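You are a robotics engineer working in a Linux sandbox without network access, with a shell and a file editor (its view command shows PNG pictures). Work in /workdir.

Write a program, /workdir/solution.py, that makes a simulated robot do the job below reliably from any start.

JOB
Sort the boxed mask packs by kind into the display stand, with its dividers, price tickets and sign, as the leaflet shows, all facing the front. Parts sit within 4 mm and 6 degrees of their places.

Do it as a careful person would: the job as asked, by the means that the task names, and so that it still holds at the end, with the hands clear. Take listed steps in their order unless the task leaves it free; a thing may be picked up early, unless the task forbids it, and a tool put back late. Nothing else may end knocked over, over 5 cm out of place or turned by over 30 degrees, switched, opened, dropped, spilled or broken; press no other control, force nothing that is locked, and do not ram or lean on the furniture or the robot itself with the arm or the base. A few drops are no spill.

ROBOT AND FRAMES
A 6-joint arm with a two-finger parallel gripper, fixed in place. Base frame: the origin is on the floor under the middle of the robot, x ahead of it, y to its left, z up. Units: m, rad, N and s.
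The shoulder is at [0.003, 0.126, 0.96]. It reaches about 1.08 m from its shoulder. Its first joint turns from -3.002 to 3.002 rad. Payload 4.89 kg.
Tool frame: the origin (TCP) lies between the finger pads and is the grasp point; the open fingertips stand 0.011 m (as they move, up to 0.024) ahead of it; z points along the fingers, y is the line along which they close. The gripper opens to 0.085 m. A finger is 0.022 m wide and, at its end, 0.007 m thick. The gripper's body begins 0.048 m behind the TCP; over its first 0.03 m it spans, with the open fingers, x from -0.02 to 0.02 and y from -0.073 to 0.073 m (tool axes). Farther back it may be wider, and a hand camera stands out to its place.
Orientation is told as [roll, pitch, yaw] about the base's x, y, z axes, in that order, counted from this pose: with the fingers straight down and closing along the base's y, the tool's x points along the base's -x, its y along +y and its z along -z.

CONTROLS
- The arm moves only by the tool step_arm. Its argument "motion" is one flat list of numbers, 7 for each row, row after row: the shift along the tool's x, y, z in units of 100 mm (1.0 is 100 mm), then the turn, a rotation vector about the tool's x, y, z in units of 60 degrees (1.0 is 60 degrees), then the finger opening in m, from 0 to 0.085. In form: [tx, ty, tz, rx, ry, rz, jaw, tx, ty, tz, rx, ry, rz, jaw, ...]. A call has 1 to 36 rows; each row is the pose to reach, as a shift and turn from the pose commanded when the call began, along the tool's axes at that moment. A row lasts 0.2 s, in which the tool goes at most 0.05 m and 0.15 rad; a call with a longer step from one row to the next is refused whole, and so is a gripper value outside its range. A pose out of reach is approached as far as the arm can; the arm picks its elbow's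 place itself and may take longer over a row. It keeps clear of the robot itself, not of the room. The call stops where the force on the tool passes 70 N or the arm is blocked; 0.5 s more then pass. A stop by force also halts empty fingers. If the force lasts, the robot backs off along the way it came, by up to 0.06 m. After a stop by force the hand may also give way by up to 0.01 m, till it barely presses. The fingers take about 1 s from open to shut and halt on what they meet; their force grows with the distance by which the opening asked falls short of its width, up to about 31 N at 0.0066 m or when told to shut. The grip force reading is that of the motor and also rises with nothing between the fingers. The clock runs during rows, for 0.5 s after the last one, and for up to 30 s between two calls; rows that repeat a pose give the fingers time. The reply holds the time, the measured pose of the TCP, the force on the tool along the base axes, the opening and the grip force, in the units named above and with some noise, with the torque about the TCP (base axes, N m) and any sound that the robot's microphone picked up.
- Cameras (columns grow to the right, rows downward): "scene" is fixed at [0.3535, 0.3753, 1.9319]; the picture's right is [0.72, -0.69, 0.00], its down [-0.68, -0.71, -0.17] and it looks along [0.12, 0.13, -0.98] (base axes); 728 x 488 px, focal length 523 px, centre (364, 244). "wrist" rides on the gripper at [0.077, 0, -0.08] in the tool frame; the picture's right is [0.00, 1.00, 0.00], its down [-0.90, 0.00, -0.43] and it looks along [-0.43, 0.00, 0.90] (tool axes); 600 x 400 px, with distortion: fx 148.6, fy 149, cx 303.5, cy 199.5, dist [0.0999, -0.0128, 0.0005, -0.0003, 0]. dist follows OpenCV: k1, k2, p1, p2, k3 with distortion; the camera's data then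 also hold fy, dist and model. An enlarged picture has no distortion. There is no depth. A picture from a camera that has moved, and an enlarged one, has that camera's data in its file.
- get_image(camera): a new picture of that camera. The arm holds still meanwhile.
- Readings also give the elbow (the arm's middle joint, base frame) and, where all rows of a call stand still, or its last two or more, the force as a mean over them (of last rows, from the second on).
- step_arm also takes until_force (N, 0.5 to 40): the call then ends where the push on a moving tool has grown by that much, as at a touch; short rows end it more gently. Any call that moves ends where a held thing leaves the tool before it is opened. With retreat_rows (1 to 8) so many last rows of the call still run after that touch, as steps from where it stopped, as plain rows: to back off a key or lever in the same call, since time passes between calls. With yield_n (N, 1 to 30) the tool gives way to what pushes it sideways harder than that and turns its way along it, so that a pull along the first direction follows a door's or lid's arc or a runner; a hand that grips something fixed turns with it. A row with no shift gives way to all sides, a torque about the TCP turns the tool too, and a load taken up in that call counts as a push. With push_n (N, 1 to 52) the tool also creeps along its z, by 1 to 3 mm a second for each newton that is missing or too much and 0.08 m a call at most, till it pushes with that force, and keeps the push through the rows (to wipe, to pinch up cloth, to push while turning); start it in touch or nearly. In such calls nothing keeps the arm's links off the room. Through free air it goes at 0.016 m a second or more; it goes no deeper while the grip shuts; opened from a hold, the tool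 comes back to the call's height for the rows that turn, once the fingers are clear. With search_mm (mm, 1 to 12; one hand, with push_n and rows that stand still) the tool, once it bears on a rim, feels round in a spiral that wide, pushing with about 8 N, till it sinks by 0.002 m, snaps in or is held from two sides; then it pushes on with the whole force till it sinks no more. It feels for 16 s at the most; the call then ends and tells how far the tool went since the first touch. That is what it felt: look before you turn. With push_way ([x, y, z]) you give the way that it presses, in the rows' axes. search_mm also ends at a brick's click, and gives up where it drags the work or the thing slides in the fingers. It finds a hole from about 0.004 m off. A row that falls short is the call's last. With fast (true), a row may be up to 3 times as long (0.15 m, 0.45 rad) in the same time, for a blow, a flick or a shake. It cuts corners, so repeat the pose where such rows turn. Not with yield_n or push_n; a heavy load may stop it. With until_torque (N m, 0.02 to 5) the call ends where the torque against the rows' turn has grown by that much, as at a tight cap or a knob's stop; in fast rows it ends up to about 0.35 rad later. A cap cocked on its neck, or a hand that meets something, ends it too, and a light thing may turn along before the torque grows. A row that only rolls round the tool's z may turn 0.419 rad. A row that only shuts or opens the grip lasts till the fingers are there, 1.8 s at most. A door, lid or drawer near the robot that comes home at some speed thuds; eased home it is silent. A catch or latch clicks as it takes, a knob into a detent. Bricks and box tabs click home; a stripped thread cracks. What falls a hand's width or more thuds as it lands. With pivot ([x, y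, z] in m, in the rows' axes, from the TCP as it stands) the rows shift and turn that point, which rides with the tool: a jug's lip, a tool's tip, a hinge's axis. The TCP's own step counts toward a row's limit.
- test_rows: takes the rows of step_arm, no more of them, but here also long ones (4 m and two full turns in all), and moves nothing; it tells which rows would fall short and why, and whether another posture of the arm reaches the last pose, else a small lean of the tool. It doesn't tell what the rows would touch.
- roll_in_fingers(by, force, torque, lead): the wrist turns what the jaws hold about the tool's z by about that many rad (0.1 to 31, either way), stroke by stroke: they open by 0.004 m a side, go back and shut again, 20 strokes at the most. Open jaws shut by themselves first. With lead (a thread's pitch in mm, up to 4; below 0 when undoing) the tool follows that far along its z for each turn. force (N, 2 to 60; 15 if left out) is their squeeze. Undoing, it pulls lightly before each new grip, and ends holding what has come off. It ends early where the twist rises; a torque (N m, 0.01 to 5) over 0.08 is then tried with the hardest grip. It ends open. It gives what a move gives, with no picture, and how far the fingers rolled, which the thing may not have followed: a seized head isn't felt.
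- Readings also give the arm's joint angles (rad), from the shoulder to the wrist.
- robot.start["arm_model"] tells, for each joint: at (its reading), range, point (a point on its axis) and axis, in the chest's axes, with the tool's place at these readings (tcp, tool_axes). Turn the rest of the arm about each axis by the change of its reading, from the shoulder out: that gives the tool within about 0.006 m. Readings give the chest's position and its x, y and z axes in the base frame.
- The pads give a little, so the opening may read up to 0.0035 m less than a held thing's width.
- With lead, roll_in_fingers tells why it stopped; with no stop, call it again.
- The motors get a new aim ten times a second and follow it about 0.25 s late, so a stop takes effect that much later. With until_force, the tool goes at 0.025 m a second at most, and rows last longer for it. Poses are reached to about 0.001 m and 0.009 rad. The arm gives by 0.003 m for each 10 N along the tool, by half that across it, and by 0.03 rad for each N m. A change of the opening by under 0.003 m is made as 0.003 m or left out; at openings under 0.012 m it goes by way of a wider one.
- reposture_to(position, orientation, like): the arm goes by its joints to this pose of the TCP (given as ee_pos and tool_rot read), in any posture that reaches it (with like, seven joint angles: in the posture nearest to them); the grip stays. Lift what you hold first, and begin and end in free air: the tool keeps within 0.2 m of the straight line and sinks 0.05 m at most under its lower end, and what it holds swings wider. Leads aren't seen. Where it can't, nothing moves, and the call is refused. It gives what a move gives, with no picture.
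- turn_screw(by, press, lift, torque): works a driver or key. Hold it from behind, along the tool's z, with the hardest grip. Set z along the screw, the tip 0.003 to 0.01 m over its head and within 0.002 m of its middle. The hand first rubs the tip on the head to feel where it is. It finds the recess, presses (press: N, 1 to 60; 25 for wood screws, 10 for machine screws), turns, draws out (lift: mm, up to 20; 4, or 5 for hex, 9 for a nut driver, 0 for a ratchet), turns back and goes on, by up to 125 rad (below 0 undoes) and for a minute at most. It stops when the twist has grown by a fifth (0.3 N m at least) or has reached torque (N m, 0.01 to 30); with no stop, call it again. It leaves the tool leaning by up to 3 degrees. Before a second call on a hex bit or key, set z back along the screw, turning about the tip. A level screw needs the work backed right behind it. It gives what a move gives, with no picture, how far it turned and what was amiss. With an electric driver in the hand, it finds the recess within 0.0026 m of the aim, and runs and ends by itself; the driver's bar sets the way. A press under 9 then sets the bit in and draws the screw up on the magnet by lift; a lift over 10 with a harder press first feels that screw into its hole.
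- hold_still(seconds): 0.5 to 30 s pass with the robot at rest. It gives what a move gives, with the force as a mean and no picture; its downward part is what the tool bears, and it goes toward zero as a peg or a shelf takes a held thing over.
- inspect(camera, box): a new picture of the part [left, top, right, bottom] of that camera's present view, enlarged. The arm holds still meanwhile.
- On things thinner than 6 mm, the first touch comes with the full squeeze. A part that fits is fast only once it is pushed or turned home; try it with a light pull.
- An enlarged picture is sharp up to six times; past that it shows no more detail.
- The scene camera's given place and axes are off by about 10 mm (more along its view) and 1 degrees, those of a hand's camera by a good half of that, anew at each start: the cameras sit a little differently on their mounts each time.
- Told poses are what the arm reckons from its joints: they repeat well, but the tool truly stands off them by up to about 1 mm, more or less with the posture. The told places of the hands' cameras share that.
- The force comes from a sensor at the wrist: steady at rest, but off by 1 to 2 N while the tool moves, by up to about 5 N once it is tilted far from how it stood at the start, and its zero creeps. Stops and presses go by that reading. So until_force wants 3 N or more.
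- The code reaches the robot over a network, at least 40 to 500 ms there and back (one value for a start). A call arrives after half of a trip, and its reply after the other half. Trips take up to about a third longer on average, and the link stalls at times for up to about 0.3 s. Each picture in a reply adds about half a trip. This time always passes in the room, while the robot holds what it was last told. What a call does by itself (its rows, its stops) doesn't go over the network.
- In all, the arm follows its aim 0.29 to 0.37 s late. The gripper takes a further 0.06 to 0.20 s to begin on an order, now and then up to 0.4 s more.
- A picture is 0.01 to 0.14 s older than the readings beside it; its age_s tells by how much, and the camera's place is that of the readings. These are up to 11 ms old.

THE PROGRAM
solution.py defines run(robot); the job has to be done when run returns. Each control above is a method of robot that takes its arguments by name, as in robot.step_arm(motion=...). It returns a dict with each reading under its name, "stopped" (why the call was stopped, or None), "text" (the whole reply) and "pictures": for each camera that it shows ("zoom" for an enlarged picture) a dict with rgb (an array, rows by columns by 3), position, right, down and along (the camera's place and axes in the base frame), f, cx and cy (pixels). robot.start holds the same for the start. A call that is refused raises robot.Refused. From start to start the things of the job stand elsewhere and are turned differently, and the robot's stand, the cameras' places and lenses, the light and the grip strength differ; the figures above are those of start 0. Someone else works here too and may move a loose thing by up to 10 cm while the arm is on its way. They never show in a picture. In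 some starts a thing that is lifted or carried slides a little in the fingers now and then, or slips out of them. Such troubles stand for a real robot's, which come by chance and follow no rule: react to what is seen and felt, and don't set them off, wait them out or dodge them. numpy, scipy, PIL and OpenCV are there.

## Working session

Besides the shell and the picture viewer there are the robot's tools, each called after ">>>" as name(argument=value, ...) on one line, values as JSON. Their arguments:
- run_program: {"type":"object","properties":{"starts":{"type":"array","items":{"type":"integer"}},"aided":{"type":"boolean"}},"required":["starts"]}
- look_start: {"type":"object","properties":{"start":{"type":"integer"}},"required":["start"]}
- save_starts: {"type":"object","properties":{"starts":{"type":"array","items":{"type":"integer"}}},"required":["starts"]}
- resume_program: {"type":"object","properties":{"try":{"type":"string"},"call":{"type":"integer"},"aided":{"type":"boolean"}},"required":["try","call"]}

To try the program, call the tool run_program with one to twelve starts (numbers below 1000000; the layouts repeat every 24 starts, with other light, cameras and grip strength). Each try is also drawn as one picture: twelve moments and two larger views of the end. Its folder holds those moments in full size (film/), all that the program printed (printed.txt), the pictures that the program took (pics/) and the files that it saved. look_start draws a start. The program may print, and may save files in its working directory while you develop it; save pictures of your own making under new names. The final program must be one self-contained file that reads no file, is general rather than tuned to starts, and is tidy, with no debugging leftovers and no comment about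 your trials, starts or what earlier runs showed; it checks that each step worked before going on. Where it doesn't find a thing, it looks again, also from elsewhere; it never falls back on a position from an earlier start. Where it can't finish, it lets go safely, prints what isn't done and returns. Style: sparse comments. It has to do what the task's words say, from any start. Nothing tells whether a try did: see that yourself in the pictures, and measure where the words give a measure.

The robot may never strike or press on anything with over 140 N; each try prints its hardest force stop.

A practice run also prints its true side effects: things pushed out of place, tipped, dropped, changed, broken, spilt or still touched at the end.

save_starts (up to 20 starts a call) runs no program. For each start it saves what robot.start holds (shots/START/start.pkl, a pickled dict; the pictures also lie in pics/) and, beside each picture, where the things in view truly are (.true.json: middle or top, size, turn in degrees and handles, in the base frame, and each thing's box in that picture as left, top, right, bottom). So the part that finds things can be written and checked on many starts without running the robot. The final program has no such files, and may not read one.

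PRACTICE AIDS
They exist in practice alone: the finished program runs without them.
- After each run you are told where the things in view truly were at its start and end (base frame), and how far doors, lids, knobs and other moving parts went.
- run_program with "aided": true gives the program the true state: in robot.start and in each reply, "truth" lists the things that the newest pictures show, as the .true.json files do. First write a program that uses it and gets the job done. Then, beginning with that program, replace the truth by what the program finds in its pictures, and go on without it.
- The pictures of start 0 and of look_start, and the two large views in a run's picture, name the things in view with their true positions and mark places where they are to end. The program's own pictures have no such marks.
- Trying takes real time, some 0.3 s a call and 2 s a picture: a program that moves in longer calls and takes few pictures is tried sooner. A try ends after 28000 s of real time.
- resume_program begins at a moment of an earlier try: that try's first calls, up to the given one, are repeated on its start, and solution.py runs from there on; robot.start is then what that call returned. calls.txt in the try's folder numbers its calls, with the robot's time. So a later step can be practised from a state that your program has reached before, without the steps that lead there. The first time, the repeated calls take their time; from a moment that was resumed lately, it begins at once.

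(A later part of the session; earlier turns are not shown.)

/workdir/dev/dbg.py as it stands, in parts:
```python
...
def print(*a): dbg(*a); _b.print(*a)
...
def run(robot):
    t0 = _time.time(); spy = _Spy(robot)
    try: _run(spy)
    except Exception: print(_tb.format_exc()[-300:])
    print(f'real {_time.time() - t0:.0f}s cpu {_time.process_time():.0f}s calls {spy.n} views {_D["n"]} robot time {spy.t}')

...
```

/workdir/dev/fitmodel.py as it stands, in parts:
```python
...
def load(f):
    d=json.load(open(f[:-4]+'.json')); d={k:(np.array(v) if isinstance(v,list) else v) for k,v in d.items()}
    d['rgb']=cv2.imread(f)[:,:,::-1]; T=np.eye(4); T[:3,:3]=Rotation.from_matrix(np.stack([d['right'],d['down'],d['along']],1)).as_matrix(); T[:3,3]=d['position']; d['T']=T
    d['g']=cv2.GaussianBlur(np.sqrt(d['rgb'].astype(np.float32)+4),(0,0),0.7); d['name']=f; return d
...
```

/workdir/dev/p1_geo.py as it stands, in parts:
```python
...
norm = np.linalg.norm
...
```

```bash
cd /workdir; sed -n 1,260p dev/p4_job.py
```

```text
# The job

APPROACH, RELEASE = 12, 8
# Stopped less than this above its seat, a part is inside its socket and sinks home when let go.
DROP = {"divider": 0.018, "pack": 0.02, "ticket": 0.007, "sign": 0.02}
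NOWHERE = pose((0, 0, -1))


def padded(points, margin):
    return np.concatenate([points + margin * np.array(d) for d in ((1, 1, 0), (1, -1, 0), (-1, 1, 0), (-1, -1, 0))])


def upright(T):
    return T[2, 2] > 0.997


def held_width(part):
    """In mm. A ticket is held by its ends, since the packs stand too close behind its slot."""
    return round(2 * part.shape.corners[:, 0 if part.shape is TICKET else 1].max() / MM)


def ticket_grasps():
    """Fingertip poses on a ticket's ends: from its top, aslant with one corner of the pads, or on its face."""
    headings = (90 * DEG, -90 * DEG)
    for depth, heading, tilt in itertools.product((26, 19), headings, (0, 0.15, 0.3, -0.15)):
        yield spot(0, 0, 43) @ pose(turn=(tilt, 0, 0)) @ spot(0, 0, -depth, heading)
    for tilt, side, heading in itertools.product((0.45, 0.6, 0.75, 0.9, 1.1), (1, -1), headings):
        corner = spot(0, side * 9 * np.sin(2 * tilt), 28.5 - 9 * np.cos(2 * tilt))
        yield corner @ pose(turn=(side * tilt, 0, 0)) @ spot(0, -side * 11, 0, heading)
    for lean, side, heading in itertools.product((0, 0.14, -0.14, 0.27, -0.27), (1, -1), headings):
        yield spot(0, -side * (2.5 + 11 * abs(lean)), 22) @ pose(turn=(side * np.pi / 2 + lean, 0, 0)) @ spot(yaw=heading)


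def grasps(part):
    """Tool poses in the part's frame, the handiest first. Off its middle, the camera sees its foot."""
    tilts = sorted(np.arange(-7, 8) * 0.15, key=abs)
    if part.shape is TICKET:
        tips = list(ticket_grasps())
    elif part.shape is DIVIDER:
        tips = [spot(-17, 0, 75) @ pose(turn=(0, tilt, 0)) @ spot(z=-19) for tilt in tilts]
    else:
        z, aside = (123, 0) if part.shape is PACK else (73, 45)
        options = sorted(itertools.product(tilts, (1, -1)), key=lambda o: abs(o[0]) + 0.35 * (o[0] * o[1] > 0))
        tips = [spot(42 * np.sin(tilt) - aside * side, 0, z) @ pose(turn=(0, tilt, 0)) @ spot(0, 0, -19, np.arccos(side))
                for tilt, side in options]
    return [tip @ DOWN @ pose((0, 0, -fingertip(held_width(part) * MM))) for tip in tips]


class Job:
    def __init__(self, robot):
        self.stand, self.rack = Thing("stand", STAND, "stand"), Thing("rack", RACK, "rack")
        self.robot, self.arm, self.mount = robot, Arm(robot, self.stand), np.eye(4)
        self.trays = [Thing("tray", TRAY, "wood") for _ in range(2)]
        self.holders = [self.stand, self.rack, *self.trays]
        self.dividers = [Thing("divider", DIVIDER, "divider", self.rack, spot(x, 0, 7)) for x in (-120, 0, 120)]
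        self.tickets = [Thing("ticket", TICKET, "any", self.rack, spot(x, -38, 7)) for x in (-135, -45, 45, 135)]
        self.sign = Thing("sign", SIGN, "sign", self.rack, spot(0, 38, 9))
        self.packs = [Thing("pack", PACK, "any", tray, spot(0, 43 * slot, 4))
                      for tray in self.trays for slot in np.arange(-2.5, 3)]
        self.parts = [*self.dividers, *self.packs, *self.tickets, self.sign]
        self.things = [self.arm.hand, *self.holders, *self.parts]
        self.slots = {part: (part.parent, part.local) for part in self.parts}
        self.rests, self.missing, self.tumbled = {}, {}, set()

    def group(self, holder):
        return [holder] + [part for part in self.parts if part.parent is holder]

    def obstacles(self, *but):
        return np.concatenate([apply(t.T, t.shape.points) for t in self.holders + self.parts if t not in but])

    def outline(self):
        """Corners of the fingers and of what they hold, in the tool's frame."""
        hand = self.arm.hand
        return apply(inv(hand.T), np.concatenate([thing.corners for thing in self.group(hand)]))

    def holds(self, part):
        return abs(self.arm.width / MM - held_width(part)) < 1.6

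    def lose(self, part):
        self.missing[part] = part.corners.mean(0) * (1, 1, 0) + (0, 0, TABLE)
        part.parent, part.local = None, NOWHERE

    def feel(self, poses, **stops):
        """Moves; tells whether the last pose was reached, and checks that the load is still there."""
        arrived = self.arm.move(poses, **stops)
        for part in self.group(self.arm.hand)[1:]:
            if not self.holds(part):
                self.lose(part)
                raise Trouble(f"a {part.name} slipped out of the fingers")
        return arrived

    def go(self, poses, **stops):
        if not self.feel(poses, **stops):
            raise Trouble("the arm was stopped on its way")

    def above(self, T):
        """The tool's pose at flying height over this one."""
        self.arm.top = max(CLEAR, *[part.corners[:, 2].max() + 0.02 for part in self.group(self.stand)])
        return self.arm.shaft(T, self.outline())[-1]

    def fly(self, goal):
        self.above(goal)
        self.go(self.arm.flight(goal, self.outline()))

    def rise(self):
        self.above(self.arm.hand.T)
        self.go(self.arm.shaft(self.arm.hand.T, self.outline())[1:])

    def step_aside(self, x, y):
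        self.fly(self.above(self.arm.roomy(pose(self.stand.T[:3, :3] @ (x, y, 0)) @ self.above(self.arm.hand.T))))

    def view_from(self, frame, x, y, z, heading):
        """Puts the camera at a place in this frame, with the fingers down."""
        T = self.arm.roomy(frame @ spot(x, y, z, heading * DEG) @ DOWN @ pose(-CAMERA[:3, 3]))
        self.fly(self.above(self.arm.leaned(T, (T @ CAMERA)[:3, 3])))

    def look(self, points):
        return View(self.arm.picture(points), self.things, self.mount)

    def look_at(self, holder, margin):
        return self.look(padded(np.concatenate([thing.corners for thing in self.group(holder)]), margin))

    # Finding things

    def find_from_above(self, side):
        camera = camera_pose(self.robot.start["pictures"]["scene"])
        aim = camera[:3, 3] + camera[:3, 2] * (TABLE - camera[2, 3]) / camera[2, 2]
        bearing = np.arctan2(aim[1], aim[0]) + side * 60 * DEG
        self.fly(self.arm.roomy(spot(420 * np.cos(bearing), 420 * np.sin(bearing), 1080, bearing) @ DOWN))
        view = View(self.robot.get_image(camera="scene")["pictures"]["scene"], self.holders + self.parts)
        places = list(wood_spots(view, aim))
        middle = np.mean(places, 0)
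        misfits = []
        for holder, place, radius in zip(self.holders, [middle, middle, *places], (0.25, 0.3, 0.11, 0.11)):
            holder.T = pose(place, (0, 0, np.arctan2(middle[1], middle[0]) - 90 * DEG))
            misfits.append(sweep_colours(view, self.group(holder), radius, 42 * DEG))
        dbg("scene", np.round(misfits, 2))
        return max(misfits) < 0.34

    def survey(self):
        """Looks closely at every holder, and finds from that how the hand's camera sits."""
        left, right = sorted(self.trays, key=lambda tray: (inv(self.stand.T) @ tray.T)[0, 3])
        stations = [(right, 0, -200, 400, 90), (self.stand, 130, -40, 400, 180), (self.stand, 0, -140, 380, 90),
                    (self.rack, 0, -170, 340, 90), (self.stand, -130, -40, 400, 0), (left, 0, -200, 400, 90)]
        sightings, views = [], {}
        for holder, *station in stations:
            self.view_from(holder.T, *station)
            group = self.group(holder)
            if holder not in views:
                sweep_colours(self.look_at(holder, 0.05), group, 0.13, 18 * DEG)
                self.view_from(holder.T, *station)
            views[holder] = view = self.look_at(holder, 0.01)
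            sweep_colours(view, group, 0.024, 6 * DEG)
            align([view], group, (8, 8, 6 if sightings else 22, 0, 0, 2), (10, 10, 10, 1.5, 1.5, 3))
            align([view], group, (3, 3, 3, 0, 0, 0.5), (10, 10, 10, 1.5, 1.5, 3))
            sightings.append(sighting(view, group))
            holder.T = level(holder.T)
            self.mount, error = calibrate(sightings)
        dbg("mount", np.round(twist(self.mount) * 1000, 1), "error", np.round(error, 2))
        for view in views.values():
            view.things = self.holders + self.parts
        for part in self.parts:
            part.colour = base_colour(views[part.parent], part)
        name_kinds(self.packs)
        name_kinds(self.tickets)
        contrasts = [title_contrast(views[pack.parent], pack) for pack in self.packs]
        dbg([(pack.paint, round(float(c), 1)) for pack, c in zip(self.packs, contrasts)])
        for pack, contrast in zip(self.packs, contrasts):
            if contrast < 1.7:
                pack.local = pack.local @ spot(yaw=np.pi)
        dbg([ticket.paint for ticket in self.tickets])

    def stays(self, holder, views):
        """Whether the holder still stands about where it stood; corrects its pose."""
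        before = holder.T = level(holder.T)
        if align(views, self.group(holder), (4, 4, 0, 0, 0, 1), (4, 4, 1, 0.2, 0.2, 1)) > 0.55:
            return True
        holder.T = before
        return False

    def track(self, holder, views):
        """Makes sure of a holder's pose; if it isn't there, looks for it and ends the present step."""
        if self.stays(holder, views):
            return
        for station in ((0, -160, 420, 90), (0, -160, 400, 90), (130, -40, 420, 180), (-130, -40, 420, 0)):
            self.view_from(holder.T, *station)
            holder.T = level(holder.T)
            sweep_colours(self.look_at(holder, 0.09), self.group(holder), 0.13, 36 * DEG)
            view = self.look_at(holder, 0.01)
            align([view], self.group(holder), (8, 8, 0, 0, 0, 2), (10, 10, 1, 0.2, 0.2, 3))
            if self.stays(holder, [view]):
                raise Moved(f"the {holder.name} had to be looked for")
        raise Trouble(f"the {holder.name} can't be found")

    def match(self, part, views, sweep, slack, coloured=True):
        """Fits a part's pose to the pictures; gives the share of its outline that shows, or 0 if the colour is wrong."""
        share = align(views, [part], sweep, slack, pose(part.shape.middle))
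        alike = max(likeness(base_colour(view, part), part.colour, (1.2, 0.5, 0.5)) for view in views)
        dbg("   colour", part.name, part.paint, round(float(alike), 2)) if share > 0.6 else None
        return share if alike > 0.4 or not coloured else 0.0

    def find_part(self, part, seat, radius):
        """Looks for a part that is not where it should be: in its seat, where it last stood, or lying about."""
        near, views = self.missing[part], []
        frame = pose(near, (0, 0, yaw_of(self.stand.T)))
        for x, y, heading in ((0.9, 0, 180), (-0.9, 0, 0), (0, -1, 90)):
            self.view_from(frame, x * radius / MM, y * radius / MM, 260 + radius / MM, heading)
            views.append(self.look(padded(np.array([near, near + (0, 0, part.shape.corners[:, 2].max())]), radius)))
        for view in views:
            view.things = self.holders + self.parts
        found = [(0.0, None, NOWHERE)]
        for holder, place in ((self.stand, seat), self.rests.get(part, self.slots[part])):
            if holder is None or norm((holder.T @ place)[:2, 3] - near[:2]) > 0.1:
                continue
            self.track(holder, views)
            for height in (0, 0.014, 0.028) if holder is self.stand and part.shape is not TICKET else (0,):
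                part.parent, part.local = holder, raised(place, height)
                share = self.match(part, views, (5, 3, 7, 6, 4, 0), (3, 3, 3, 3, 3, 1))
                found.append((share + 0.05 - height, holder, part.local))
        part.parent, part.local = None, NOWHERE
        if max(share for share, *_ in found) < 0.85:
            ground = Ground([thing for thing in self.holders + self.parts if thing is not part], near)
            for part.local in lying_poses(views, part, ground, frame, radius)[:15]:
                self.match(part, views, (4, 4, 4, 10, 10, 10), (5, 5, 5, 12, 12, 12))
                share = self.match(part, views, (1, 1, 1, 2, 2, 2), (3, 3, 3, 5, 5, 5))
                rise = ground.rise(apply(part.T, part.shape.points))
                found.append((share - 5 * abs(rise), None, raised(part.T, rise if abs(rise) < 0.004 else 0)))
        share, part.parent, part.local = max(found, key=lambda entry: entry[0])
        dbg("   found", round(share, 2), part.parent and part.parent.name, np.round(twist(inv(self.rack.T) @ part.T @ pose(part.shape.middle)) / np.repeat((MM, DEG), 3)), ftr(terr(part)))
        report_lost(part, near)
        if share < 0.68:
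            part.parent, part.local = None, NOWHERE
            raise Trouble(f"a {part.name} is not to be seen")
        del self.missing[part]
        if part.shape is TICKET and (part.parent is None or part in self.tumbled):
            self.tumbled.add(part)
            read_ticket(views, part)

    # Planning

    def opening(self, part, holder):
        return held_width(part) + (RELEASE if holder is self.stand and part is not self.sign else APPROACH)

    def has_room(self, part, T, grasp, opening):
        """Whether the hand can bring the part to this pose, or fetch it from there, and leave."""
        arm, others = self.arm, self.obstacles(part)
        others = others[norm(others[:, :2] - T[:2, 3], axis=1) < 0.45]
        if arm.clearance(T @ grasp, opening, others) < 2 * MM:
            return False
        fingers = finger_shape(opening).corners
        for above in arm.shaft(T @ grasp, np.r_[fingers, apply(inv(grasp), part.shape.corners)]):
            carried = above @ inv(grasp)
            if arm.clearance(above, opening, others) < 2 * MM:
                return False
            leans = carried[:3, 2] @ T[:3, 2] < 0.9999 and carried[2, 3] > T[2, 3] + 0.01
            if leans and part.shape.gap(apply(inv(carried), others)) < 1.2 * MM:
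                return False
        everything = np.r_[others, apply(T, part.shape.points)] if upright(T) else others
```

```bash
cd /workdir; sed -n 260,500p dev/p4_job.py; cat dev/dbg.py dev/x_drop.py
```

```text
        everything = np.r_[others, apply(T, part.shape.points)] if upright(T) else others
        return all(arm.clearance(above, opening, everything) > 1.5 * MM for above in arm.shaft(T @ grasp, fingers))

    def entries(self, part, seat):
        """Where a part may be let go: on its seat, or, a sign beyond the upright reach, leaning in the post's mouth."""
        yield self.stand, seat
        for lean in (4, 6, 8, 10, 12) if part is self.sign else ():
            yield self.stand, seat @ spot(z=23) @ pose(turn=(lean * DEG, 0, 0)) @ spot(z=-7)

    def spare_seats(self, part):
        """Free places where a part can be set down to be taken another way."""
        slots = [self.slots[other] for other in self.parts if other.shape is part.shape]
        if part.shape is PACK:
            slots.append((self.rack, spot(0, 0, 24.8)))
        seats = [(holder, place @ spot(yaw=yaw)) for holder, place in slots for yaw in (0, np.pi)]
        if part.shape is TICKET:
            seats += [(tray, spot(0, y, 43.4, yaw) @ pose(turn=(side * 90 * DEG, 0, 0)) @ spot(z=-27))
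                      for tray in self.trays for y in (-21.5, 64.5) for yaw in (0, np.pi) for side in (1, -1)]
        others = [other for other in self.parts if other is not part]
        return [(holder, place) for holder, place in seats
                if all(part.shape.gap(apply(inv(holder.T @ place), apply(o.T, o.shape.points))) > 0.005 for o in others)]

    def next_move(self, part, seat, stops):
        """The place to take a part to next, and the grasp: its seat, or a spare one if no grasp suits both ends."""
        goals, options = list(self.entries(part, seat)), grasps(part)
        places = [(part.parent, part.local), *goals, *(self.spare_seats(part) if stops else ())]

        @functools.cache
        def room(index, option):
            holder, place = places[index]
            T = place if holder is None else level(holder.T) @ place
            return self.has_room(part, T, options[option], self.opening(part, holder))

        def link(a, b):
            return next((i for i in range(len(options)) if room(b, i) and room(a, i)), None)

        targets = range(1, len(goals) + 1)
        for _ in range(stops + 1):
            for index in targets:
                if (option := link(0, index)) is not None:
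                    return *places[index], options[option]
            targets = [a for a in range(len(goals) + 1, len(places)) if any(link(a, b) is not None for b in targets)]
        return None

    # Handling

    def pick(self, part, grasp):
        arm, holder = self.arm, part.parent
        self.rests[part] = holder, part.local
        opening = self.opening(part, holder)
        fingers = finger_shape(opening).corners
        top = max(thing.corners[:, 2].max() for thing in self.group(holder or self.rack) + [part]) + 0.015
        arm.jaw = opening * MM
        self.fly(arm.shaft(part.T @ grasp, fingers, top)[-1])
        view = self.look_at(holder, 0) if holder else self.look(padded(part.corners, 0.04))
        if holder:
            self.track(holder, [view])
        if part.shape in (PACK, TICKET):
            fits = ((3, 1.5, 0, 3, 0, 0), (2, 1, 0.3, 2, 0.3, 1)) if part.T[2, 2] > 0.9 else ((3, 0, 3, 0, 3, 0), (2, 0.5, 2, 1, 2, 1))
            if align([view], [part], *fits) < 0.68:
                self.lose(part)
                raise Trouble(f"a {part.name} is not where it was")
        target = (level(part.T, part.T[2, 3]) if part.shape is PACK and upright(part.T) else part.T) @ grasp
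        if not self.feel(arm.shaft(target, fingers, top)[::-1], until_force=8):
            self.lose(part)
            raise Trouble(f"the fingers met something on the way to a {part.name}")
        if abs(grasp[1, 2]) > 0.95:
            self.feel([raised(target, -0.008)], stride=0.002, until_force=4)
        # Packs and tickets get a light squeeze: the full one cracks a pack.
        arm.set_jaw(max(held_width(part) - 4.5, 0) * MM)
        dbg("grip", arm.width, arm.force)
        if not self.holds(part):
            arm.set_jaw(opening * MM)
            self.lose(part)
            raise Trouble(f"the fingers missed a {part.name}")
        off = twist(inv(arm.hand.T) @ part.T @ grasp) * (1, 0, 1, 0, 1, 0)
        part.parent, part.local = arm.hand, pose(off[:3], off[3:]) @ inv(grasp)
        self.rise()

    def check_hold(self, part, goal):
        """Finds how a part has slid in the fingers, from pictures of it against several backgrounds."""
        corners = part.shape.corners if part.shape is TICKET else near_corners(part)
        views = []
        for x, y in ((0.03, -0.12), (-0.02, -0.06), (0, 0)):
            T = pose(self.stand.T[:3, :3] @ (x, y, 0)) @ self.above(goal @ inv(part.local))
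            self.fly(self.above(self.arm.roomy(T)))
            views.append(self.look(padded(apply(part.T, np.r_[corners, corners - (0, 0, 0.02)]), 0.018)))
        for view in views:
            view.T = views[-1].T
        before = part.local
        if part.shape is TICKET:
            if align(views, [part], (0, 4, 14, 14, 0, 0), (1, 2, 8, 8, 1, 1), spot(z=33)) < 0.6:
                part.local = before
        else:
            angles = corner_angles(views, part)
            dbg("gauge", np.round(1000 * (angles - sight_angles(views[0], part, corners))), ftr(terr(part)))
            fit_corners(views[0], part, angles)
        slide = twist(inv(before) @ part.local) / np.repeat((MM, DEG), 3)
        dbg("   slide", np.round(slide, 1), ftr(terr(part)))
        if (np.abs(slide) < (2.5, 1.5, 3, 3, 1.5, 3)).all():
            part.local = before

    def mouth(self, part, goal):
        """The height at which a part that is lowered to this pose first comes near something."""
        corners, points = apply(goal, part.shape.corners), self.obstacles(part)
        foot = apply(inv(level(goal)), corners[corners[:, 2] < corners[:, 2].min() + 0.01])
        near = np.abs(apply(inv(level(goal)), points)[:, :2]) < np.abs(foot[:, :2]).max(0) + 0.007
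        return points[near.all(1), 2].max(initial=goal[2, 3])

    def lower(self, part, goal):
        """Lowers a held part, feeling its way; tells whether it is far enough down to be let go."""
        arm, mouth = self.arm, self.mouth(part, goal)
        shaft = arm.shaft(goal @ inv(part.local), self.outline(), mouth + 0.025)[::-1]
        self.go(arm.shaft(shaft[0], self.outline())[::-1])
        # A corner that catches at the mouth turns the part in the fingers under a very light push.
        inside = arm.shaft(shaft[-1], self.outline(), mouth - 0.012)[::-1]
        entered = self.feel([T for T in shaft if T[2, 3] > inside[0][2, 3]] + inside[:1], stride=0.003, until_force=4)
        dbg("   mouth", entered, round(1000 * (part.corners[:, 2].min() - mouth)), arm.force)
        if len(inside) > 1 and part.corners[:, 2].min() < mouth - 0.006:
            self.feel(inside, stride=0.004, until_force=8 if part.shape is PACK else 12)
        dbg("seated", np.round(twist(inv(goal) @ part.T) / np.repeat((MM, DEG), 3), 1), ftr(terr(part)))
        return part.T[2, 3] - goal[2, 3] < (DROP[part.name] if upright(goal) or part is not self.sign else 0.005)

    def straighten(self, sign):
        """Pushes a sign that leans in the post's mouth upright with the front finger, so that it sinks home."""
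        arm = self.arm
        tips = apply(arm.hand.T, [(0, 0, fingertip(arm.width))])[0]
        aim = apply(inv(self.stand.T), tips) * (1, 0, 1) + (0, 0.0795 + arm.width / 2, 0)
        aim = apply(self.stand.T, aim)
        self.feel([arm.leaned(pose(aim - tips) @ arm.hand.T, aim)], stride=0.003, until_force=5)
        arm.set_jaw(0.04)

    def put(self, part, holder, place, seat):
        arm = self.arm
        for aside in (0, 0, 2, -2):
            self.check_hold(part, holder.T @ place)
            try:
                self.track(holder, [self.look(padded((holder.T @ place)[None, :3, 3], 0.12))])
            except Moved:
                continue
            if self.lower(part, holder.T @ place @ spot(aside)):
                break
        else:
            raise Trouble(f"a {part.name} won't go in")
        arm.set_jaw(self.opening(part, holder) * MM)
        part.parent, part.local = self.rests[part] = holder, seat if holder is self.stand else place
        if holder is self.stand and not upright(place):
            self.straighten(part)
        self.step_aside(*((0.06, 0) if part.shape is DIVIDER else (0, -0.06)))
        view = self.look(padded(part.corners, 0.05))
        self.stays(holder, [view])
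        sweep = (4, 3, 4, 3, 0, 0) if holder is self.stand else (20, 3, 3, 3, 2, 0)
        if self.match(part, [view], sweep, (sweep[0], 3, 3, 3, 2, 2)) < 0.68 or holder is self.stand and not self.seated(part, seat):
            self.lose(part)
            raise Trouble(f"a {part.name} is not where it was put")
        if part in self.tumbled:
            read_ticket([view], part)

    def put_aside(self, part, seat):
        """Sets a held part down on the rack, to be taken afresh."""
        place = spot(0, 0, 24.8) if part.shape is PACK else self.slots[part][1]
        ways = [place @ spot(yaw=yaw) for yaw in (0, np.pi)]
        self.put(part, self.rack, min(ways, key=lambda way: abs(self.arm.roll(self.rack.T @ way @ inv(part.local)))), seat)

    def seated(self, part, seat):
        middle = pose(part.shape.middle)
        off = twist(inv(self.stand.T @ seat @ middle) @ part.T @ middle) / np.repeat((MM, DEG), 3)
        dbg("   off", np.round(off, 1)) if np.abs(off[:3]).max() < 50 else None
        return (np.abs(off) < (4, 4, 5, 6, 6, 6)).all()

    def transfer(self, part, seat):
        """Works on a part until it is seen on its seat; tells whether it is."""
        radii = [0.12, 0.16, 0.24]
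        searches = 0
        for _ in range(20):
            try:
                if part.parent is self.arm.hand:
                    self.put_aside(part, seat)
                elif part in self.missing:
                    if searches == len(radii):
                        break
                    searches += 1
                    self.find_part(part, seat, radii[searches - 1])
                    searches = 0
                elif self.seated(part, seat):
                    part.parent, part.local = self.stand, seat
                    return True
                elif move := self.next_move(part, seat, 0) or self.next_move(part, seat, 3):
                    holder, place, grasp = move
                    dbg("===", part.name, part.paint, holder.name, np.round(place[:3, 3] * 1000), "grasp", np.round(grasp[:3, 2], 2), round(grasp[0, 0], 1))
                    self.pick(part, grasp)
                    self.put(part, holder, place, seat)
                else:
                    print(f"there is no way to take hold of a {part.name}")
                    break
            except (Trouble, self.robot.Refused) as trouble:
                print(trouble)
        return False

    def steps(self):
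        """The leaflet's steps: which parts may go to which seat in the stand."""
        for x in (-LANE, 0, LANE):
            yield self.dividers, spot(x, 3, 8, 90 * DEG)
        for lane, kind in enumerate(KINDS):
            for y, floor in POCKETS:
                yield [pack for pack in self.packs if pack.paint == kind], spot((lane - 1.5) * LANE, y, floor)
        for lane, kind in enumerate(KINDS):
            yield [ticket for ticket in self.tickets if ticket.paint == kind], spot((lane - 1.5) * LANE, -81, 10)
        yield [self.sign], spot(0, 82, 164)

    def fill(self):
        seats = {}
        for parts, seat in self.steps():
            parts = sorted((part for part in parts if part not in seats),
                           key=lambda part: (part.local[0, 0] > 0, -norm(part.T[:2, 3])))
            part = next((part for part in parts if self.next_move(part, seat, 0)), parts[0])
            seats[part] = seat
            if not self.transfer(part, seat):
                print("GAVE UP:", part.name, part.paint)
                if part.parent is self.arm.hand:
                    return


def run(robot):
    job = Job(robot)
    job.find_from_above(-1) or job.find_from_above(1)
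    job.survey()
    job.fill()


# ---- debug hooks (not in the final program)
import pickle as _pk, time as _time, traceback as _tb
_SH = dict(STAND=STAND, RACK=RACK, TRAY=TRAY, PACK=PACK, DIVIDER=DIVIDER, TICKET=TICKET, SIGN=SIGN, PALM=PALM)
_D = dict(n=0, job=None, f=None, t=open('dbg.txt', 'w'))
import builtins as _b
def dbg(*a): _b.print(*a, file=_D['t'], flush=True)
def print(*a): dbg(*a); _b.print(*a)
def _snap():
    j = _D['job']; nm = {id(v): k for k, v in _SH.items()}
    return [(t.name, nm.get(id(t.shape), round(j.arm.width / MM)), t.paint, j.things.index(t.parent) if t.parent else None, t.local.copy()) for t in j.things]
def _log(*rec):
    if _D['f'] is None: _D['f'] = open('log.pkl', 'wb')
    _pk.dump(rec, _D['f']); _D['f'].flush()
_vi = View.__init__
def _vinit(self, picture, things, mount=np.eye(4)):
    _vi(self, picture, things, mount); _D['n'] += 1; self.n = _D['n']
    _log('view', self.n, {k: v for k, v in picture.items() if k != 'rgb'}, cv2.imencode('.png', picture['rgb'])[1].tobytes(), mount, _snap())
View.__init__ = _vinit
_ji = Job.__init__
def _jinit(self, robot):
    _ji(self, robot); _D['job'] = self
Job.__init__ = _jinit
_TN = dict(stand='display stand', rack='rack', tray='tray', divider='divider', ticket='ticket', sign='mask sign', pack='pack')
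def terr(t, truth=None):
    truth = truth or _D.get('truth') or []
    c = (t.shape.corners.min(0) + t.shape.corners.max(0)) / 2; T = t.T; w = apply(T, c)
    cand = [x for x in truth if _TN[t.name] in x['name']]
    if not cand: return None
    x = min(cand, key=lambda x: norm(w - x['centre']))
    e = (x['centre'] - w) @ T[:3, :3] / MM
    if norm(e) > 30 and t.parent is not None and t.parent.name != 'hand': return None
    yaw = (x['yaw'] + (90 if t.name == 'divider' else 0) - yaw_of(T) / DEG + 180) % 360 - 180
    return np.r_[e, yaw, x['tilt'], np.arccos(min(T[2, 2], 1)) / DEG]
def ftr(e): return '' if e is None else ' TRUE-EST ' + ' '.join(f'{x:.1f}' for x in e[:4]) + f' tilt {e[4]:.0f}/{e[5]:.1f}'
def report_lost(part, near):
    j = _D['job']; cand = [x for x in _D.get('truth') or [] if _TN[part.name] in x['name']]
    cand = [x for x in cand if all(norm(np.array(x['centre']) - p.corners.mean(0)) > 0.012 for p in j.parts if p.name == part.name and p is not part)]
    for x in cand[:2]:
        dbg('LOST', x['name'], 'stand frame', np.round(apply(inv(j.stand.T), np.array(x['centre'])) * 1000), 'from drop', np.round((x['centre'] - near) @ j.stand.T[:3, :3] * 1000), 'yaw', round(x['yaw'] - yaw_of(j.stand.T) / DEG), 'tilt', x['tilt'])
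def _wrap(fn):
    def w(view, group, *a, **k):
        before, T0 = _snap(), group[0].T
        r = fn(view, group, *a, **k)
        idx = [_D['job'].things.index(t) for t in group]
        d = twist(inv(T0) @ group[0].T) / np.repeat((MM, DEG), 3)
        ns = [v.n for v in view] if isinstance(view, list) else [view.n]; view = view[-1] if isinstance(view, list) else view
        dbg(f'   [v{view.n} {fn.__name__} {group[0].name}{idx[0]} f={view.f:.0f}] {r:.2f} d=' + ' '.join(f'{x:.1f}' for x in d) + ftr(terr(group[0])))
        for n in ns: _log(fn.__name__, n, idx, a, k, r, before, _snap())
        return r
    return w
align = _wrap(align); sweep_colours = _wrap(sweep_colours)
class _Spy:
    def __init__(s, r): s._r = r; s.start = r.start; s.Refused = r.Refused; s.n = 0
    def __getattr__(s, name):
        def call(**k):
            o = getattr(s._r, name)(**k); s.n += 1; s.t = o.get('time_s', getattr(s, 't', 0))
            _D['truth'] = o.get('truth')
            extra = [l for l in o['text'].split('\n') if l.split(':')[0] not in ('time_s', 'ee_pos', 'tool_rot', 'contact_force', 'torque', 'gripper_width', 'gripper_force', 'joint angles', 'elbow', 'chest position', 'chest axes', "joints allow a turn about the tool's z of", 'mean force', 'stops so far')]
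            if name == 'step_arm' and (extra or o['stopped']): dbg(f'   <call {s.n} t={o["time_s"]} F={o["contact_force"]}', ' | '.join(extra)[:150])
            _log('call', s.n, name, k, {a: b for a, b in o.items() if a != 'pictures'})
            return o
        return call
_run = run
def run(robot):
    t0 = _time.time(); spy = _Spy(robot)
    try: _run(spy)
    except Exception: print(_tb.format_exc()[-300:])
    print(f'real {_time.time() - t0:.0f}s cpu {_time.process_time():.0f}s calls {spy.n} views {_D["n"]} robot time {spy.t}')

_an = Arm.note
def _note(self, reply):
    _an(self, reply); j = _D['job']
    for p in j.group(self.hand)[1:] if j else []:
        e = terr(p)
        if e is not None and norm(e[:3]) < 30 and (norm(e[:3]) > 3.5 or abs(e[4] - e[5]) > 1.5): dbg(f'   HELD t={reply["time_s"]} w={self.width} z={p.T[2,3]-TABLE:.3f}', ftr(e))
Arm.note = _note

_rng = np.random.default_rng(int(_time.time() * 1000) % 100000); _done = set(); _late = set(); _pk0, _lw0 = Job.pick, Job.lower
_EARLY, _LATE, _DROPS = 0.3, 0.2, True
def _drop(self, part):
    a = self.arm; a.move([pose(_rng.normal(0, 0.002, 3)) @ a.hand.T @ pose(turn=_rng.normal(0, 0.03, 3))])
    a.set_jaw(0.075); self.lose(part); raise Trouble(f"DROPPED {part.paint}")
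def _pick(self, part, grasp):
    t = _rng.choice((-1, 1)) * _rng.uniform(2, 7) * DEG; r = _rng.random(); first = part not in self.rests
    w = pose((0, 0, -0.005)) @ turned_about(np.eye(4), (0, 0, 0.008), (0, t, 0))
    if first and r < _EARLY and part.shape is not TICKET and self.has_room(part, part.T, grasp @ w, self.opening(part, part.parent)):
        dbg('WOBBLE early', round(t / DEG, 1)); _pk0(self, part, grasp @ w); part.local = w @ part.local
        return
    _pk0(self, part, grasp)
    if first and r > 1 - _LATE: _late.add(part)
    if first and _DROPS and part.shape is TICKET and part.paint != 'kids': _done.add(part); _drop(self, part)
def _lower(self, part, goal):
    if _DROPS and part.shape is TICKET and part not in _done:
        _done.add(part); _drop(self, part)
    if part in _late and part.shape is not TICKET:
        _late.remove(part); t = _rng.choice((-1, 1)) * _rng.uniform(3, 6) * DEG; dbg('WOBBLE late', round(t / DEG, 1))
        part.local = pose((0, 0, -0.005)) @ turned_about(part.local, (0, 0, 0.008), (0, t, 0))
    return _lw0(self, part, goal)
Job.pick, Job.lower = _pick, _lower
```

```bash
cd /workdir; ls runs | tail -40; for r in runs/01[789]*; do echo $r $(grep -h '^real' $r/printed.txt) $(stat -c %y $r/printed.txt | cut -c1-19); done
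```

```text
011_start0
012_start1
013_start1
014_start1
014_start2
014_start3
014_start4
015_start2
015_start3
015_start4
015_start5
015_start6
015_start7
015_start8
015_start9
016_start23
017_start0
017_start1
017_start10
017_start11
017_start12
017_start13
017_start17
017_start22
017_start23
017_start3
017_start8
017_start9
018_start14
018_start15
018_start16
018_start23
018_start5
018_start6
019_start15
019_start16
019_start18
019_start19
019_start5
019_start7
runs/017_start0 real 839s cpu 36s calls 274 views 73 robot time 699.8 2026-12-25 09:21:07
runs/017_start1 real 875s cpu 34s calls 266 views 72 robot time 746.8 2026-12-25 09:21:13
runs/017_start10 real 960s cpu 37s calls 303 views 82 robot time 823.0 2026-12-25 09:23:11
runs/017_start11 real 837s cpu 37s calls 290 views 83 robot time 689.9 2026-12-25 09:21:01
runs/017_start12 real 798s cpu 33s calls 267 views 71 robot time 638.4 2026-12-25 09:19:28
runs/017_start13 real 833s cpu 35s calls 278 views 74 robot time 672.2 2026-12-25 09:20:28
runs/017_start17 real 907s cpu 41s calls 316 views 92 robot time 765.9 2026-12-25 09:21:17
runs/017_start22 real 818s cpu 35s calls 278 views 75 robot time 659.5 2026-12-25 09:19:47
runs/017_start23 real 3s cpu 0s calls 1 views 0 robot time 2.1 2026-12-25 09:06:12
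runs/017_start3 real 803s cpu 34s calls 277 views 74 robot time 648.6 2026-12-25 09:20:38
runs/017_start8 real 904s cpu 35s calls 295 views 80 robot time 717.3 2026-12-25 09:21:44
runs/017_start9 real 806s cpu 34s calls 267 views 71 robot time 631.2 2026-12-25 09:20:07
runs/018_start14 real 802s cpu 31s calls 287 views 84 robot time 690.5 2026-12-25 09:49:45
runs/018_start15 real 251s cpu 23s calls 83 views 32 robot time 178.3 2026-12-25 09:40:33
runs/018_start16 real 681s cpu 30s calls 274 views 84 robot time 568.7 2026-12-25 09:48:18
runs/018_start23 real 607s cpu 28s calls 216 views 67 robot time 529.6 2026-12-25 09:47:03
runs/018_start5 real 216s cpu 22s calls 72 views 29 robot time 150.7 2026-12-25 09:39:59
runs/018_start6 real 711s cpu 29s calls 269 views 80 robot time 583.2 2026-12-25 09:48:14
runs/019_start15 real 2074s cpu 329s calls 699 views 258 robot time 1701.5 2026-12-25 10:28:57
runs/019_start16 real 2003s cpu 280s calls 778 views 285 robot time 1630.1 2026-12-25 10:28:09
runs/019_start18 real 1002s cpu 67s calls 395 views 134 robot time 871.0 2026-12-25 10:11:32
runs/019_start19 real 3465s cpu 372s calls 1357 views 669 robot time 2454.1 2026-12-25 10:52:07
runs/019_start5 real 1135s cpu 145s calls 422 views 147 robot time 945.6 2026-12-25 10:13:17
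runs/019_start7 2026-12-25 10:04:27
```

```bash
cd /workdir; cat dev/gstat.py dev/gviews.py dev/ov.py; cat tmp/g1.py; df -h /workdir | tail -1
```

```text
# gstat.py RUN starts : gauge residuals per carry
import sys,re
for s in sys.argv[2:]:
    o=''
    for l in open(f'/workdir/runs/{sys.argv[1]}_start{s}/dbg.txt'):
        w=l.split()
        if l.startswith('==='):
            if w[1]!='ticket': o+=f' |{w[2][:2]}'
            t=w[1]=='ticket'
        elif l.startswith('WOBBLE'): o+=f' W{w[1][0]}{w[2]}'
        elif l.startswith('gauge'): o+=' '+','.join(re.findall(r'-?inf|-?\d+',l.split(']')[0]))
        elif l.startswith('   mouth') and not t and w[1]=='False': o+=f' m{w[2]}'
        elif l.startswith('seated') and not t:
            z=float(re.findall(r'-?[\d.]+(?:e[+-]\d+)?',l)[2]); o+=f' s{z:.0f}' if z>3 else ''
    print(s,o)
# gviews.py RUN_startN : view numbers of each gauge
import sys,re
last=0
for l in open(f'/workdir/runs/{sys.argv[1]}/dbg.txt'):
    m=re.search(r'\[v(\d+) ',l)
    if m: last=int(m[1])
    if l.startswith('gauge'): print(last+1,l.strip()[:70]); last+=3
# ov.py RUNDIR out cols scale view... : overlays of the state after the last fit of each view (vNb = before fits)
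import sys,pickle,os
exec(''.join(open(f'/workdir/dev/{p}.py').read() for p in ('p1_geo','p2_see','p3_arm')))
SH=dict(STAND=STAND,RACK=RACK,TRAY=TRAY,PACK=PACK,DIVIDER=DIVIDER,TICKET=TICKET,SIGN=SIGN,PALM=PALM)
def records(run):
    import glob
    f=open(glob.glob(f'/workdir/runs/{run}*/log.pkl')[0] if '/' not in run else run+'/log.pkl','rb')
    while True:
        try: yield pickle.load(f)
        except EOFError: return
def restore(snap):
    th=[Thing(n,SH[s] if s in SH else finger_shape(s),p,None,l) for n,s,p,_,l in snap]
    for t,r in zip(th,snap): t.parent=None if r[3] is None else th[r[3]]
    return th
def mkview(rec,snap=None):
    pic=dict(rec[2]); pic['rgb']=cv2.imdecode(np.frombuffer(rec[3],np.uint8),1)
    th=restore(snap or rec[5]); return View(pic,th,rec[4]),th
def overlay(view,things,sc=1,g=0.7):
    im=cv2.resize((255*(view.rgb[:,:,::-1]/255.)**g).astype(np.uint8),None,fx=sc,fy=sc,interpolation=cv2.INTER_CUBIC if sc>=1 else cv2.INTER_AREA)
    for t in things:
        P,N=edge_probes(view,[t],np.eye(4))
        if len(P):
            for u in view.project(P): cv2.circle(im,tuple((((u+.5)*sc-.5)*16).astype(int)),8,(0,0,255) if t.paint is None else (0,255,0) if t.parent is None else (255,255,0),-1,cv2.LINE_AA,4)
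    return im
def sheet(out,ims,cols):
    H=max(i.shape[0] for i in ims); W=max(i.shape[1] for i in ims)
    ims=[np.pad(i,((0,H-i.shape[0]),(0,W-i.shape[1]),(0,0))) for i in ims]
    while len(ims)%cols: ims.append(ims[0]*0)
    cv2.imwrite(out,np.vstack([np.hstack(ims[i:i+cols]) for i in range(0,len(ims),cols)]))
if __name__=='__main__':
    run,out,cols,sc=sys.argv[1],sys.argv[2],int(sys.argv[3]),float(sys.argv[4]); V={}; A={}
    for r in records(run):
        if r[0]=='view': V[r[1]]=r
        elif r[0]!='call': A[r[1]]=r[-1]
    ims=[]
    for a in sys.argv[5:]:
        n=int(a.rstrip('br')); v,th=mkview(V[n],None if a.endswith('b') else A.get(n))
        im=overlay(v,[] if a.endswith('r') else th,sc); cv2.putText(im,a,(3,16),0,0.6,(0,0,255),2); ims.append(im)
    sheet(out,ims,cols)
import sys; sys.argv=['x']; sys.path.insert(0,'/workdir/dev')
from ov import *
import inspect
src=open('dev/p2_see.py').read(); src=src[src.index('def corner_angles'):src.index('def fit_corners')]
src=src.replace("        if len(steps) and changing","        print(round(veer,1),len(angles),steps,np.round(slope[steps],1),'thr',round(max(4*np.median(slopes),2.5),1),np.round(changing[steps[0]+4:steps[0]+14].mean(),2) if len(steps) else '')\n        if len(steps) and changing")
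exec(src)
for run,ns in (('018_start16',(48,61)),('018_start23',(40,))):
  V={r[1]:r for r in records(run) if r[0]=='view'}
  for n in ns:
    vs=[mkview(V[n+i]) for i in range(3)]; th=vs[-1][1]; p=[t for t in th if t.parent is th[0]][0]; views=[v for v,_ in vs]
    for v in views: v.T=views[-1].T
    print(n,[ (round(v.f),v.centre) for v in views]); print(corner_angles(views,p),sight_angles(views[0],p,near_corners(p)))
/dev/vda        252G  4.0G   78G   5% /
```

```bash
cd /workdir; python dev/gstat.py 019 5 15 16 18 19 | cut -c1-900; python dev/gviews.py 019_start19 | head -12;  python dev/gviews.py 019_start16 | tail -12
```

```text
5  |di 5,-3 |di 1,-4 |di 2,-3 |cl -7,2 |cl We-6.9 -25,68 |cl -6,-1 |ki -1,-2 |ki 3,-1 |ki -1,10 |pa We-2.4 9,25 |pa 1,-4 |pa 2,1 |pi 2,-1 |pi We4.8 43,-42 |pi 0,-1 |si -10,-3
15  |di We-2.5 16,19 |di 2,-3 |di -1,-3 |cl -6,2 Wl3.4 m-3 s79 49,-38 |cl -2,-inf |cl We-6.1 |cl 3,6 |ki -1,-1 |ki -2,-0 |ki -2,10 |pa 3,0 Wl-5.4 m13 s95 283,-inf -5,-inf m15 s16 |pa -1,-1 |pa -3,-1 Wl4.8 m0 s69 64,-55 |pi -0,0 |pi We5.9 38,-52 s3 |pi 1,5 |si |si |si |si |si |si
16  |di 7,-1 Wl5.7 m-1 s77 39,-27 |di We-5.0 16,36 s44 2,-3 |di 0,-4 |cl -8,0 Wl4.1 m-4 s78 45,-36 |cl 2,0 |cl -6,5 |ki 5,-0 Wl5.1 m-4 s78 68,-50 |ki We4.8 38,-inf |ki -5,2 |pa 1,1 |pa -3,-1 Wl3.9 m-4 s76 49,-39 |pa We6.7 49,-58 |pi -1,0 Wl-5.3 m18 s101 273,-inf m28 s110 0,401 s19 |pi -1,-0 Wl3.9 s50 55,-43 s14 |pi 0,-0 |si We-2.9 248,-inf s3
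18  |di 4,-2 Wl5.5 m-1 s78 47,-29 |di We-4.2 13,31 |di We-6.0 17,48 |cl -8,-0 |cl -12,-1 |cl -12,-1 |ki -7,-1 Wl5.5 m-4 s78 582,-inf s13 |ki We-4.4 -3,44 |ki -6,-2 |pa We5.0 52,-45 |pa 5,-1 |pa -5,-3 |pi We-5.6 -10,64 |pi We6.8 65,-62 |pi -2,-3 |si We-4.7 -23,31
19  |di We-2.4 21,23 |di 1,-2 |di -2,-4 |cl -5,1 |cl -13,-532 s50 -97,-inf s53 -104,-inf s48 -inf,-inf -inf,-inf -inf,-inf -inf,-inf -inf,-inf -inf,-inf -inf,-inf -inf,-inf -99,-inf -7,-inf -1,-476 -194,-inf -0,-inf -0,-inf 0,-inf -0,-inf -0,-inf -0,-inf 0,-inf -0,-inf -0,-inf -0,-inf -0,-inf -0,-inf -0,-inf 0,-inf 0,-inf 0,-inf -0,-inf 0,-inf -0,-inf -0,-inf 0,-inf -0,-inf 0,-inf -0,-inf 0,-inf 0,-inf 0,-inf -0,-inf 0,-inf -0,-inf -0,-inf -0,-inf -0,-inf -0,-inf 0,-inf 0,-inf -0,-inf 0,-inf -0,-inf -0,-inf 0,-inf -0,-inf 0,-inf -0,-inf 0,-inf -0,-inf -0,-inf 0,-inf 0,-inf -0,-inf -0,-inf -0,-inf 0,-inf -0,-inf -0,-inf -0,-inf -0,-inf -0,-inf -0,-inf -0,-inf -0,-inf 0,-inf |cl -11,0 |ki We3.2 41,-20 |ki -7,0 |ki We6.7 41,-59 |pa 2,0 |pa 2,1 Wl6.0 m-3 s76 74,-61 |pa We-3.2 1,32 |pi We5.2 39,-46 |pi -1,0 |pi -0,2 Wl-3.9 m25 s95 280,-inf 10,-inf m13 s13 |pi -3,-3 |si -8,-1 s4
13 gauge [21. 23.]  TRUE-EST -1.4 -1.1 -6.9 -0.4 tilt 2/0.4
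19 gauge [ 1. -2.]  TRUE-EST -0.9 -1.2 -0.2 -0.3 tilt 0/0.2
25 gauge [-2. -4.]  TRUE-EST -0.2 -1.9 -0.8 0.3 tilt 0/0.2
31 gauge [-5.  1.]  TRUE-EST 1.1 -0.5 -0.3 -0.1 tilt 1/0.5
37 gauge [ -13. -532.]  TRUE-EST 1.5 -0.7 -4.1 -0.5 tilt 2/0.4
41 gauge [-97. -inf]  TRUE-EST 78.1 -1.0 -3.1 -17.5 tilt 63/10.0
45 gauge [-104.  -inf]  TRUE-EST 76.0 -0.8 -7.6 -9.4 tilt 60/5.5
49 gauge [-inf -inf]  TRUE-EST 79.3 -0.3 -0.1 -5.6 tilt 73/2.2
55 gauge [-inf -inf]  TRUE-EST 79.5 -0.5 -0.5 -0.2 tilt 73/0.5
61 gauge [-inf -inf]  TRUE-EST 79.5 -0.5 -0.5 -1.0 tilt 73/0.5
67 gauge [-inf -inf]  TRUE-EST 79.0 -0.9 -0.0 -0.9 tilt 73/0.6
73 gauge [-inf -inf]  TRUE-EST 78.2 -0.8 -3.2 -0.8 tilt 69/0.3
77 gauge [-5.  2.]  TRUE-EST 1.6 1.3 -0.4 0.1 tilt 0/0.2
83 gauge [1. 1.]  TRUE-EST -101.7 76.1 -157.9 0.1 tilt 0/0.1
89 gauge [-3. -1.]  TRUE-EST -101.5 39.2 -158.5 -0.4 tilt 0/0.4
93 gauge [ 49. -39.]  TRUE-EST -101.2 37.7 -159.9 0.1 tilt 0/0.4
99 gauge [ 49. -58.]  TRUE-EST 8.3 0.2 -5.1 -0.2 tilt 7/0.2
105 gauge [-1.  0.]  TRUE-EST -99.8 76.7 -158.7 -0.0 tilt 0/0.1
109 gauge [273. -inf]  TRUE-EST -99.2 76.7 -160.1 -0.1 tilt 0/0.4
113 gauge [  0. 401.]  TRUE-EST -99.0 77.5 -159.5 -0.3 tilt 0/0.2
128 gauge [-1. -0.]  TRUE-EST -99.8 39.5 -159.3 -0.1 tilt 0/0.1
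132 gauge [ 55. -43.]  TRUE-EST -99.4 39.0 -158.6 -0.0 tilt 0/0.2
138 gauge [ 0. -0.]  TRUE-EST 2.1 1.4 -0.0 0.4 tilt 4/3.4
272 gauge [248. -inf]  TRUE-EST -11.1 0.3 4.5 -0.3 tilt 17/1.7
```

```bash
cd /workdir; python dev/ov.py 019_start19 tmp/a.png 3 0.6 37b 38b 39b 25b 26b 27b;  python dev/ov.py 019_start16 tmp/b.png 3 0.6 272b 273b 274b 109b 110b 111b
```

```text
(no output)
```

View /workdir/tmp/a.png

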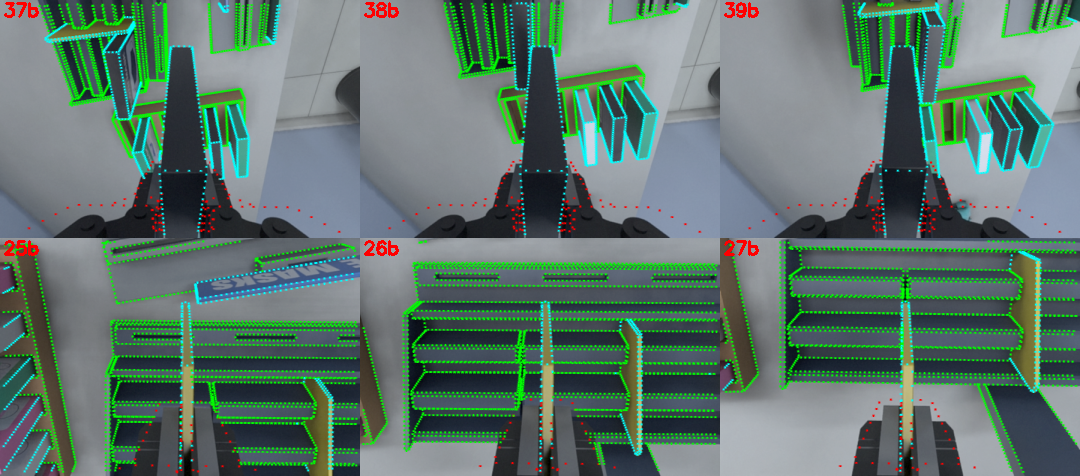

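View /workdir/tmp/b.png

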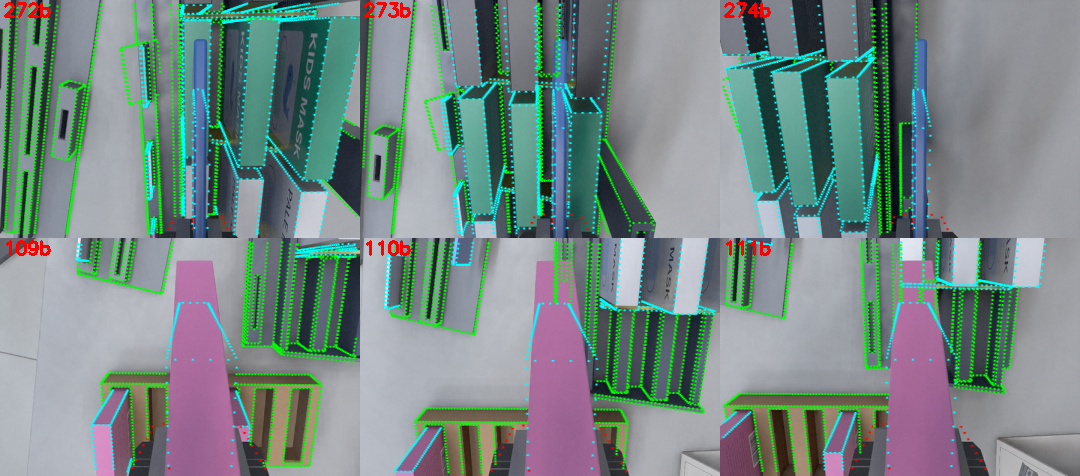

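```bash
cd /workdir
cat > dev/moved.py <<'E'
import sys,pickle,glob,numpy as np
for d in sorted(sum((glob.glob(f'/workdir/runs/{r}_*') for r in sys.argv[1:]),[])):
    try: f=open(d+'/log.pkl','rb')
    except Exception: continue
    first={}; out=[]
    while True:
        try: r=pickle.load(f)
        except Exception: break
        if r[0]!='call': continue
        for t in r[4].get('truth') or []:
            if any(k in t['name'] for k in ('stand','rack','tray','leaflet')) or not any(k in t['name'] for k in ('pack','ticket','divider','sign')):
                c=np.array(t['centre']); key=t['name']
                L=first.setdefault(key,[])
                if not L or min(np.linalg.norm(c-x) for x in L)>0.004:
                    if len(L)>=(2 if key=='tray' else 1): out.append(f"{key} call{r[1]} t={r[4].get('time_s')} {1000*min(np.linalg.norm(c-x) for x in L):.0f}mm")
                    L.append(c)
    print(d[14:],out[:6], list(first) if d.endswith('017_start0') else '')
E
python dev/moved.py 012 014 015 017 018 019
```

```text
012_start1 [] 
014_start1 [] 
014_start2 [] 
014_start3 [] 
014_start4 [] 
015_start2 ['mask display stand call266 t=630.2 23mm'] 
015_start3 ['mask display stand call287 t=655.4 24mm'] 
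015_start4 ['mask display stand call264 t=659.0 24mm'] 
015_start5 [] 
015_start6 [] 
015_start7 ['mask display stand call266 t=633.6 25mm'] 
015_start8 ['mask display stand call269 t=669.8 27mm'] 
015_start9 ['mask display stand call284 t=667.9 24mm'] 
017_start0 [] ['mask display stand']
017_start1 [] 
017_start10 [] 
017_start11 [] 
017_start12 [] 
017_start13 [] 
017_start17 [] 
017_start22 [] 
017_start23 [] 
017_start3 [] 
017_start8 [] 
017_start9 [] 
018_start14 [] 
018_start15 [] 
018_start16 [] 
018_start23 [] 
018_start5 [] 
018_start6 [] 
019_start15 [] 
019_start16 [] 
019_start18 [] 
019_start19 [] 
019_start5 [] 
019_start7 [] 
```

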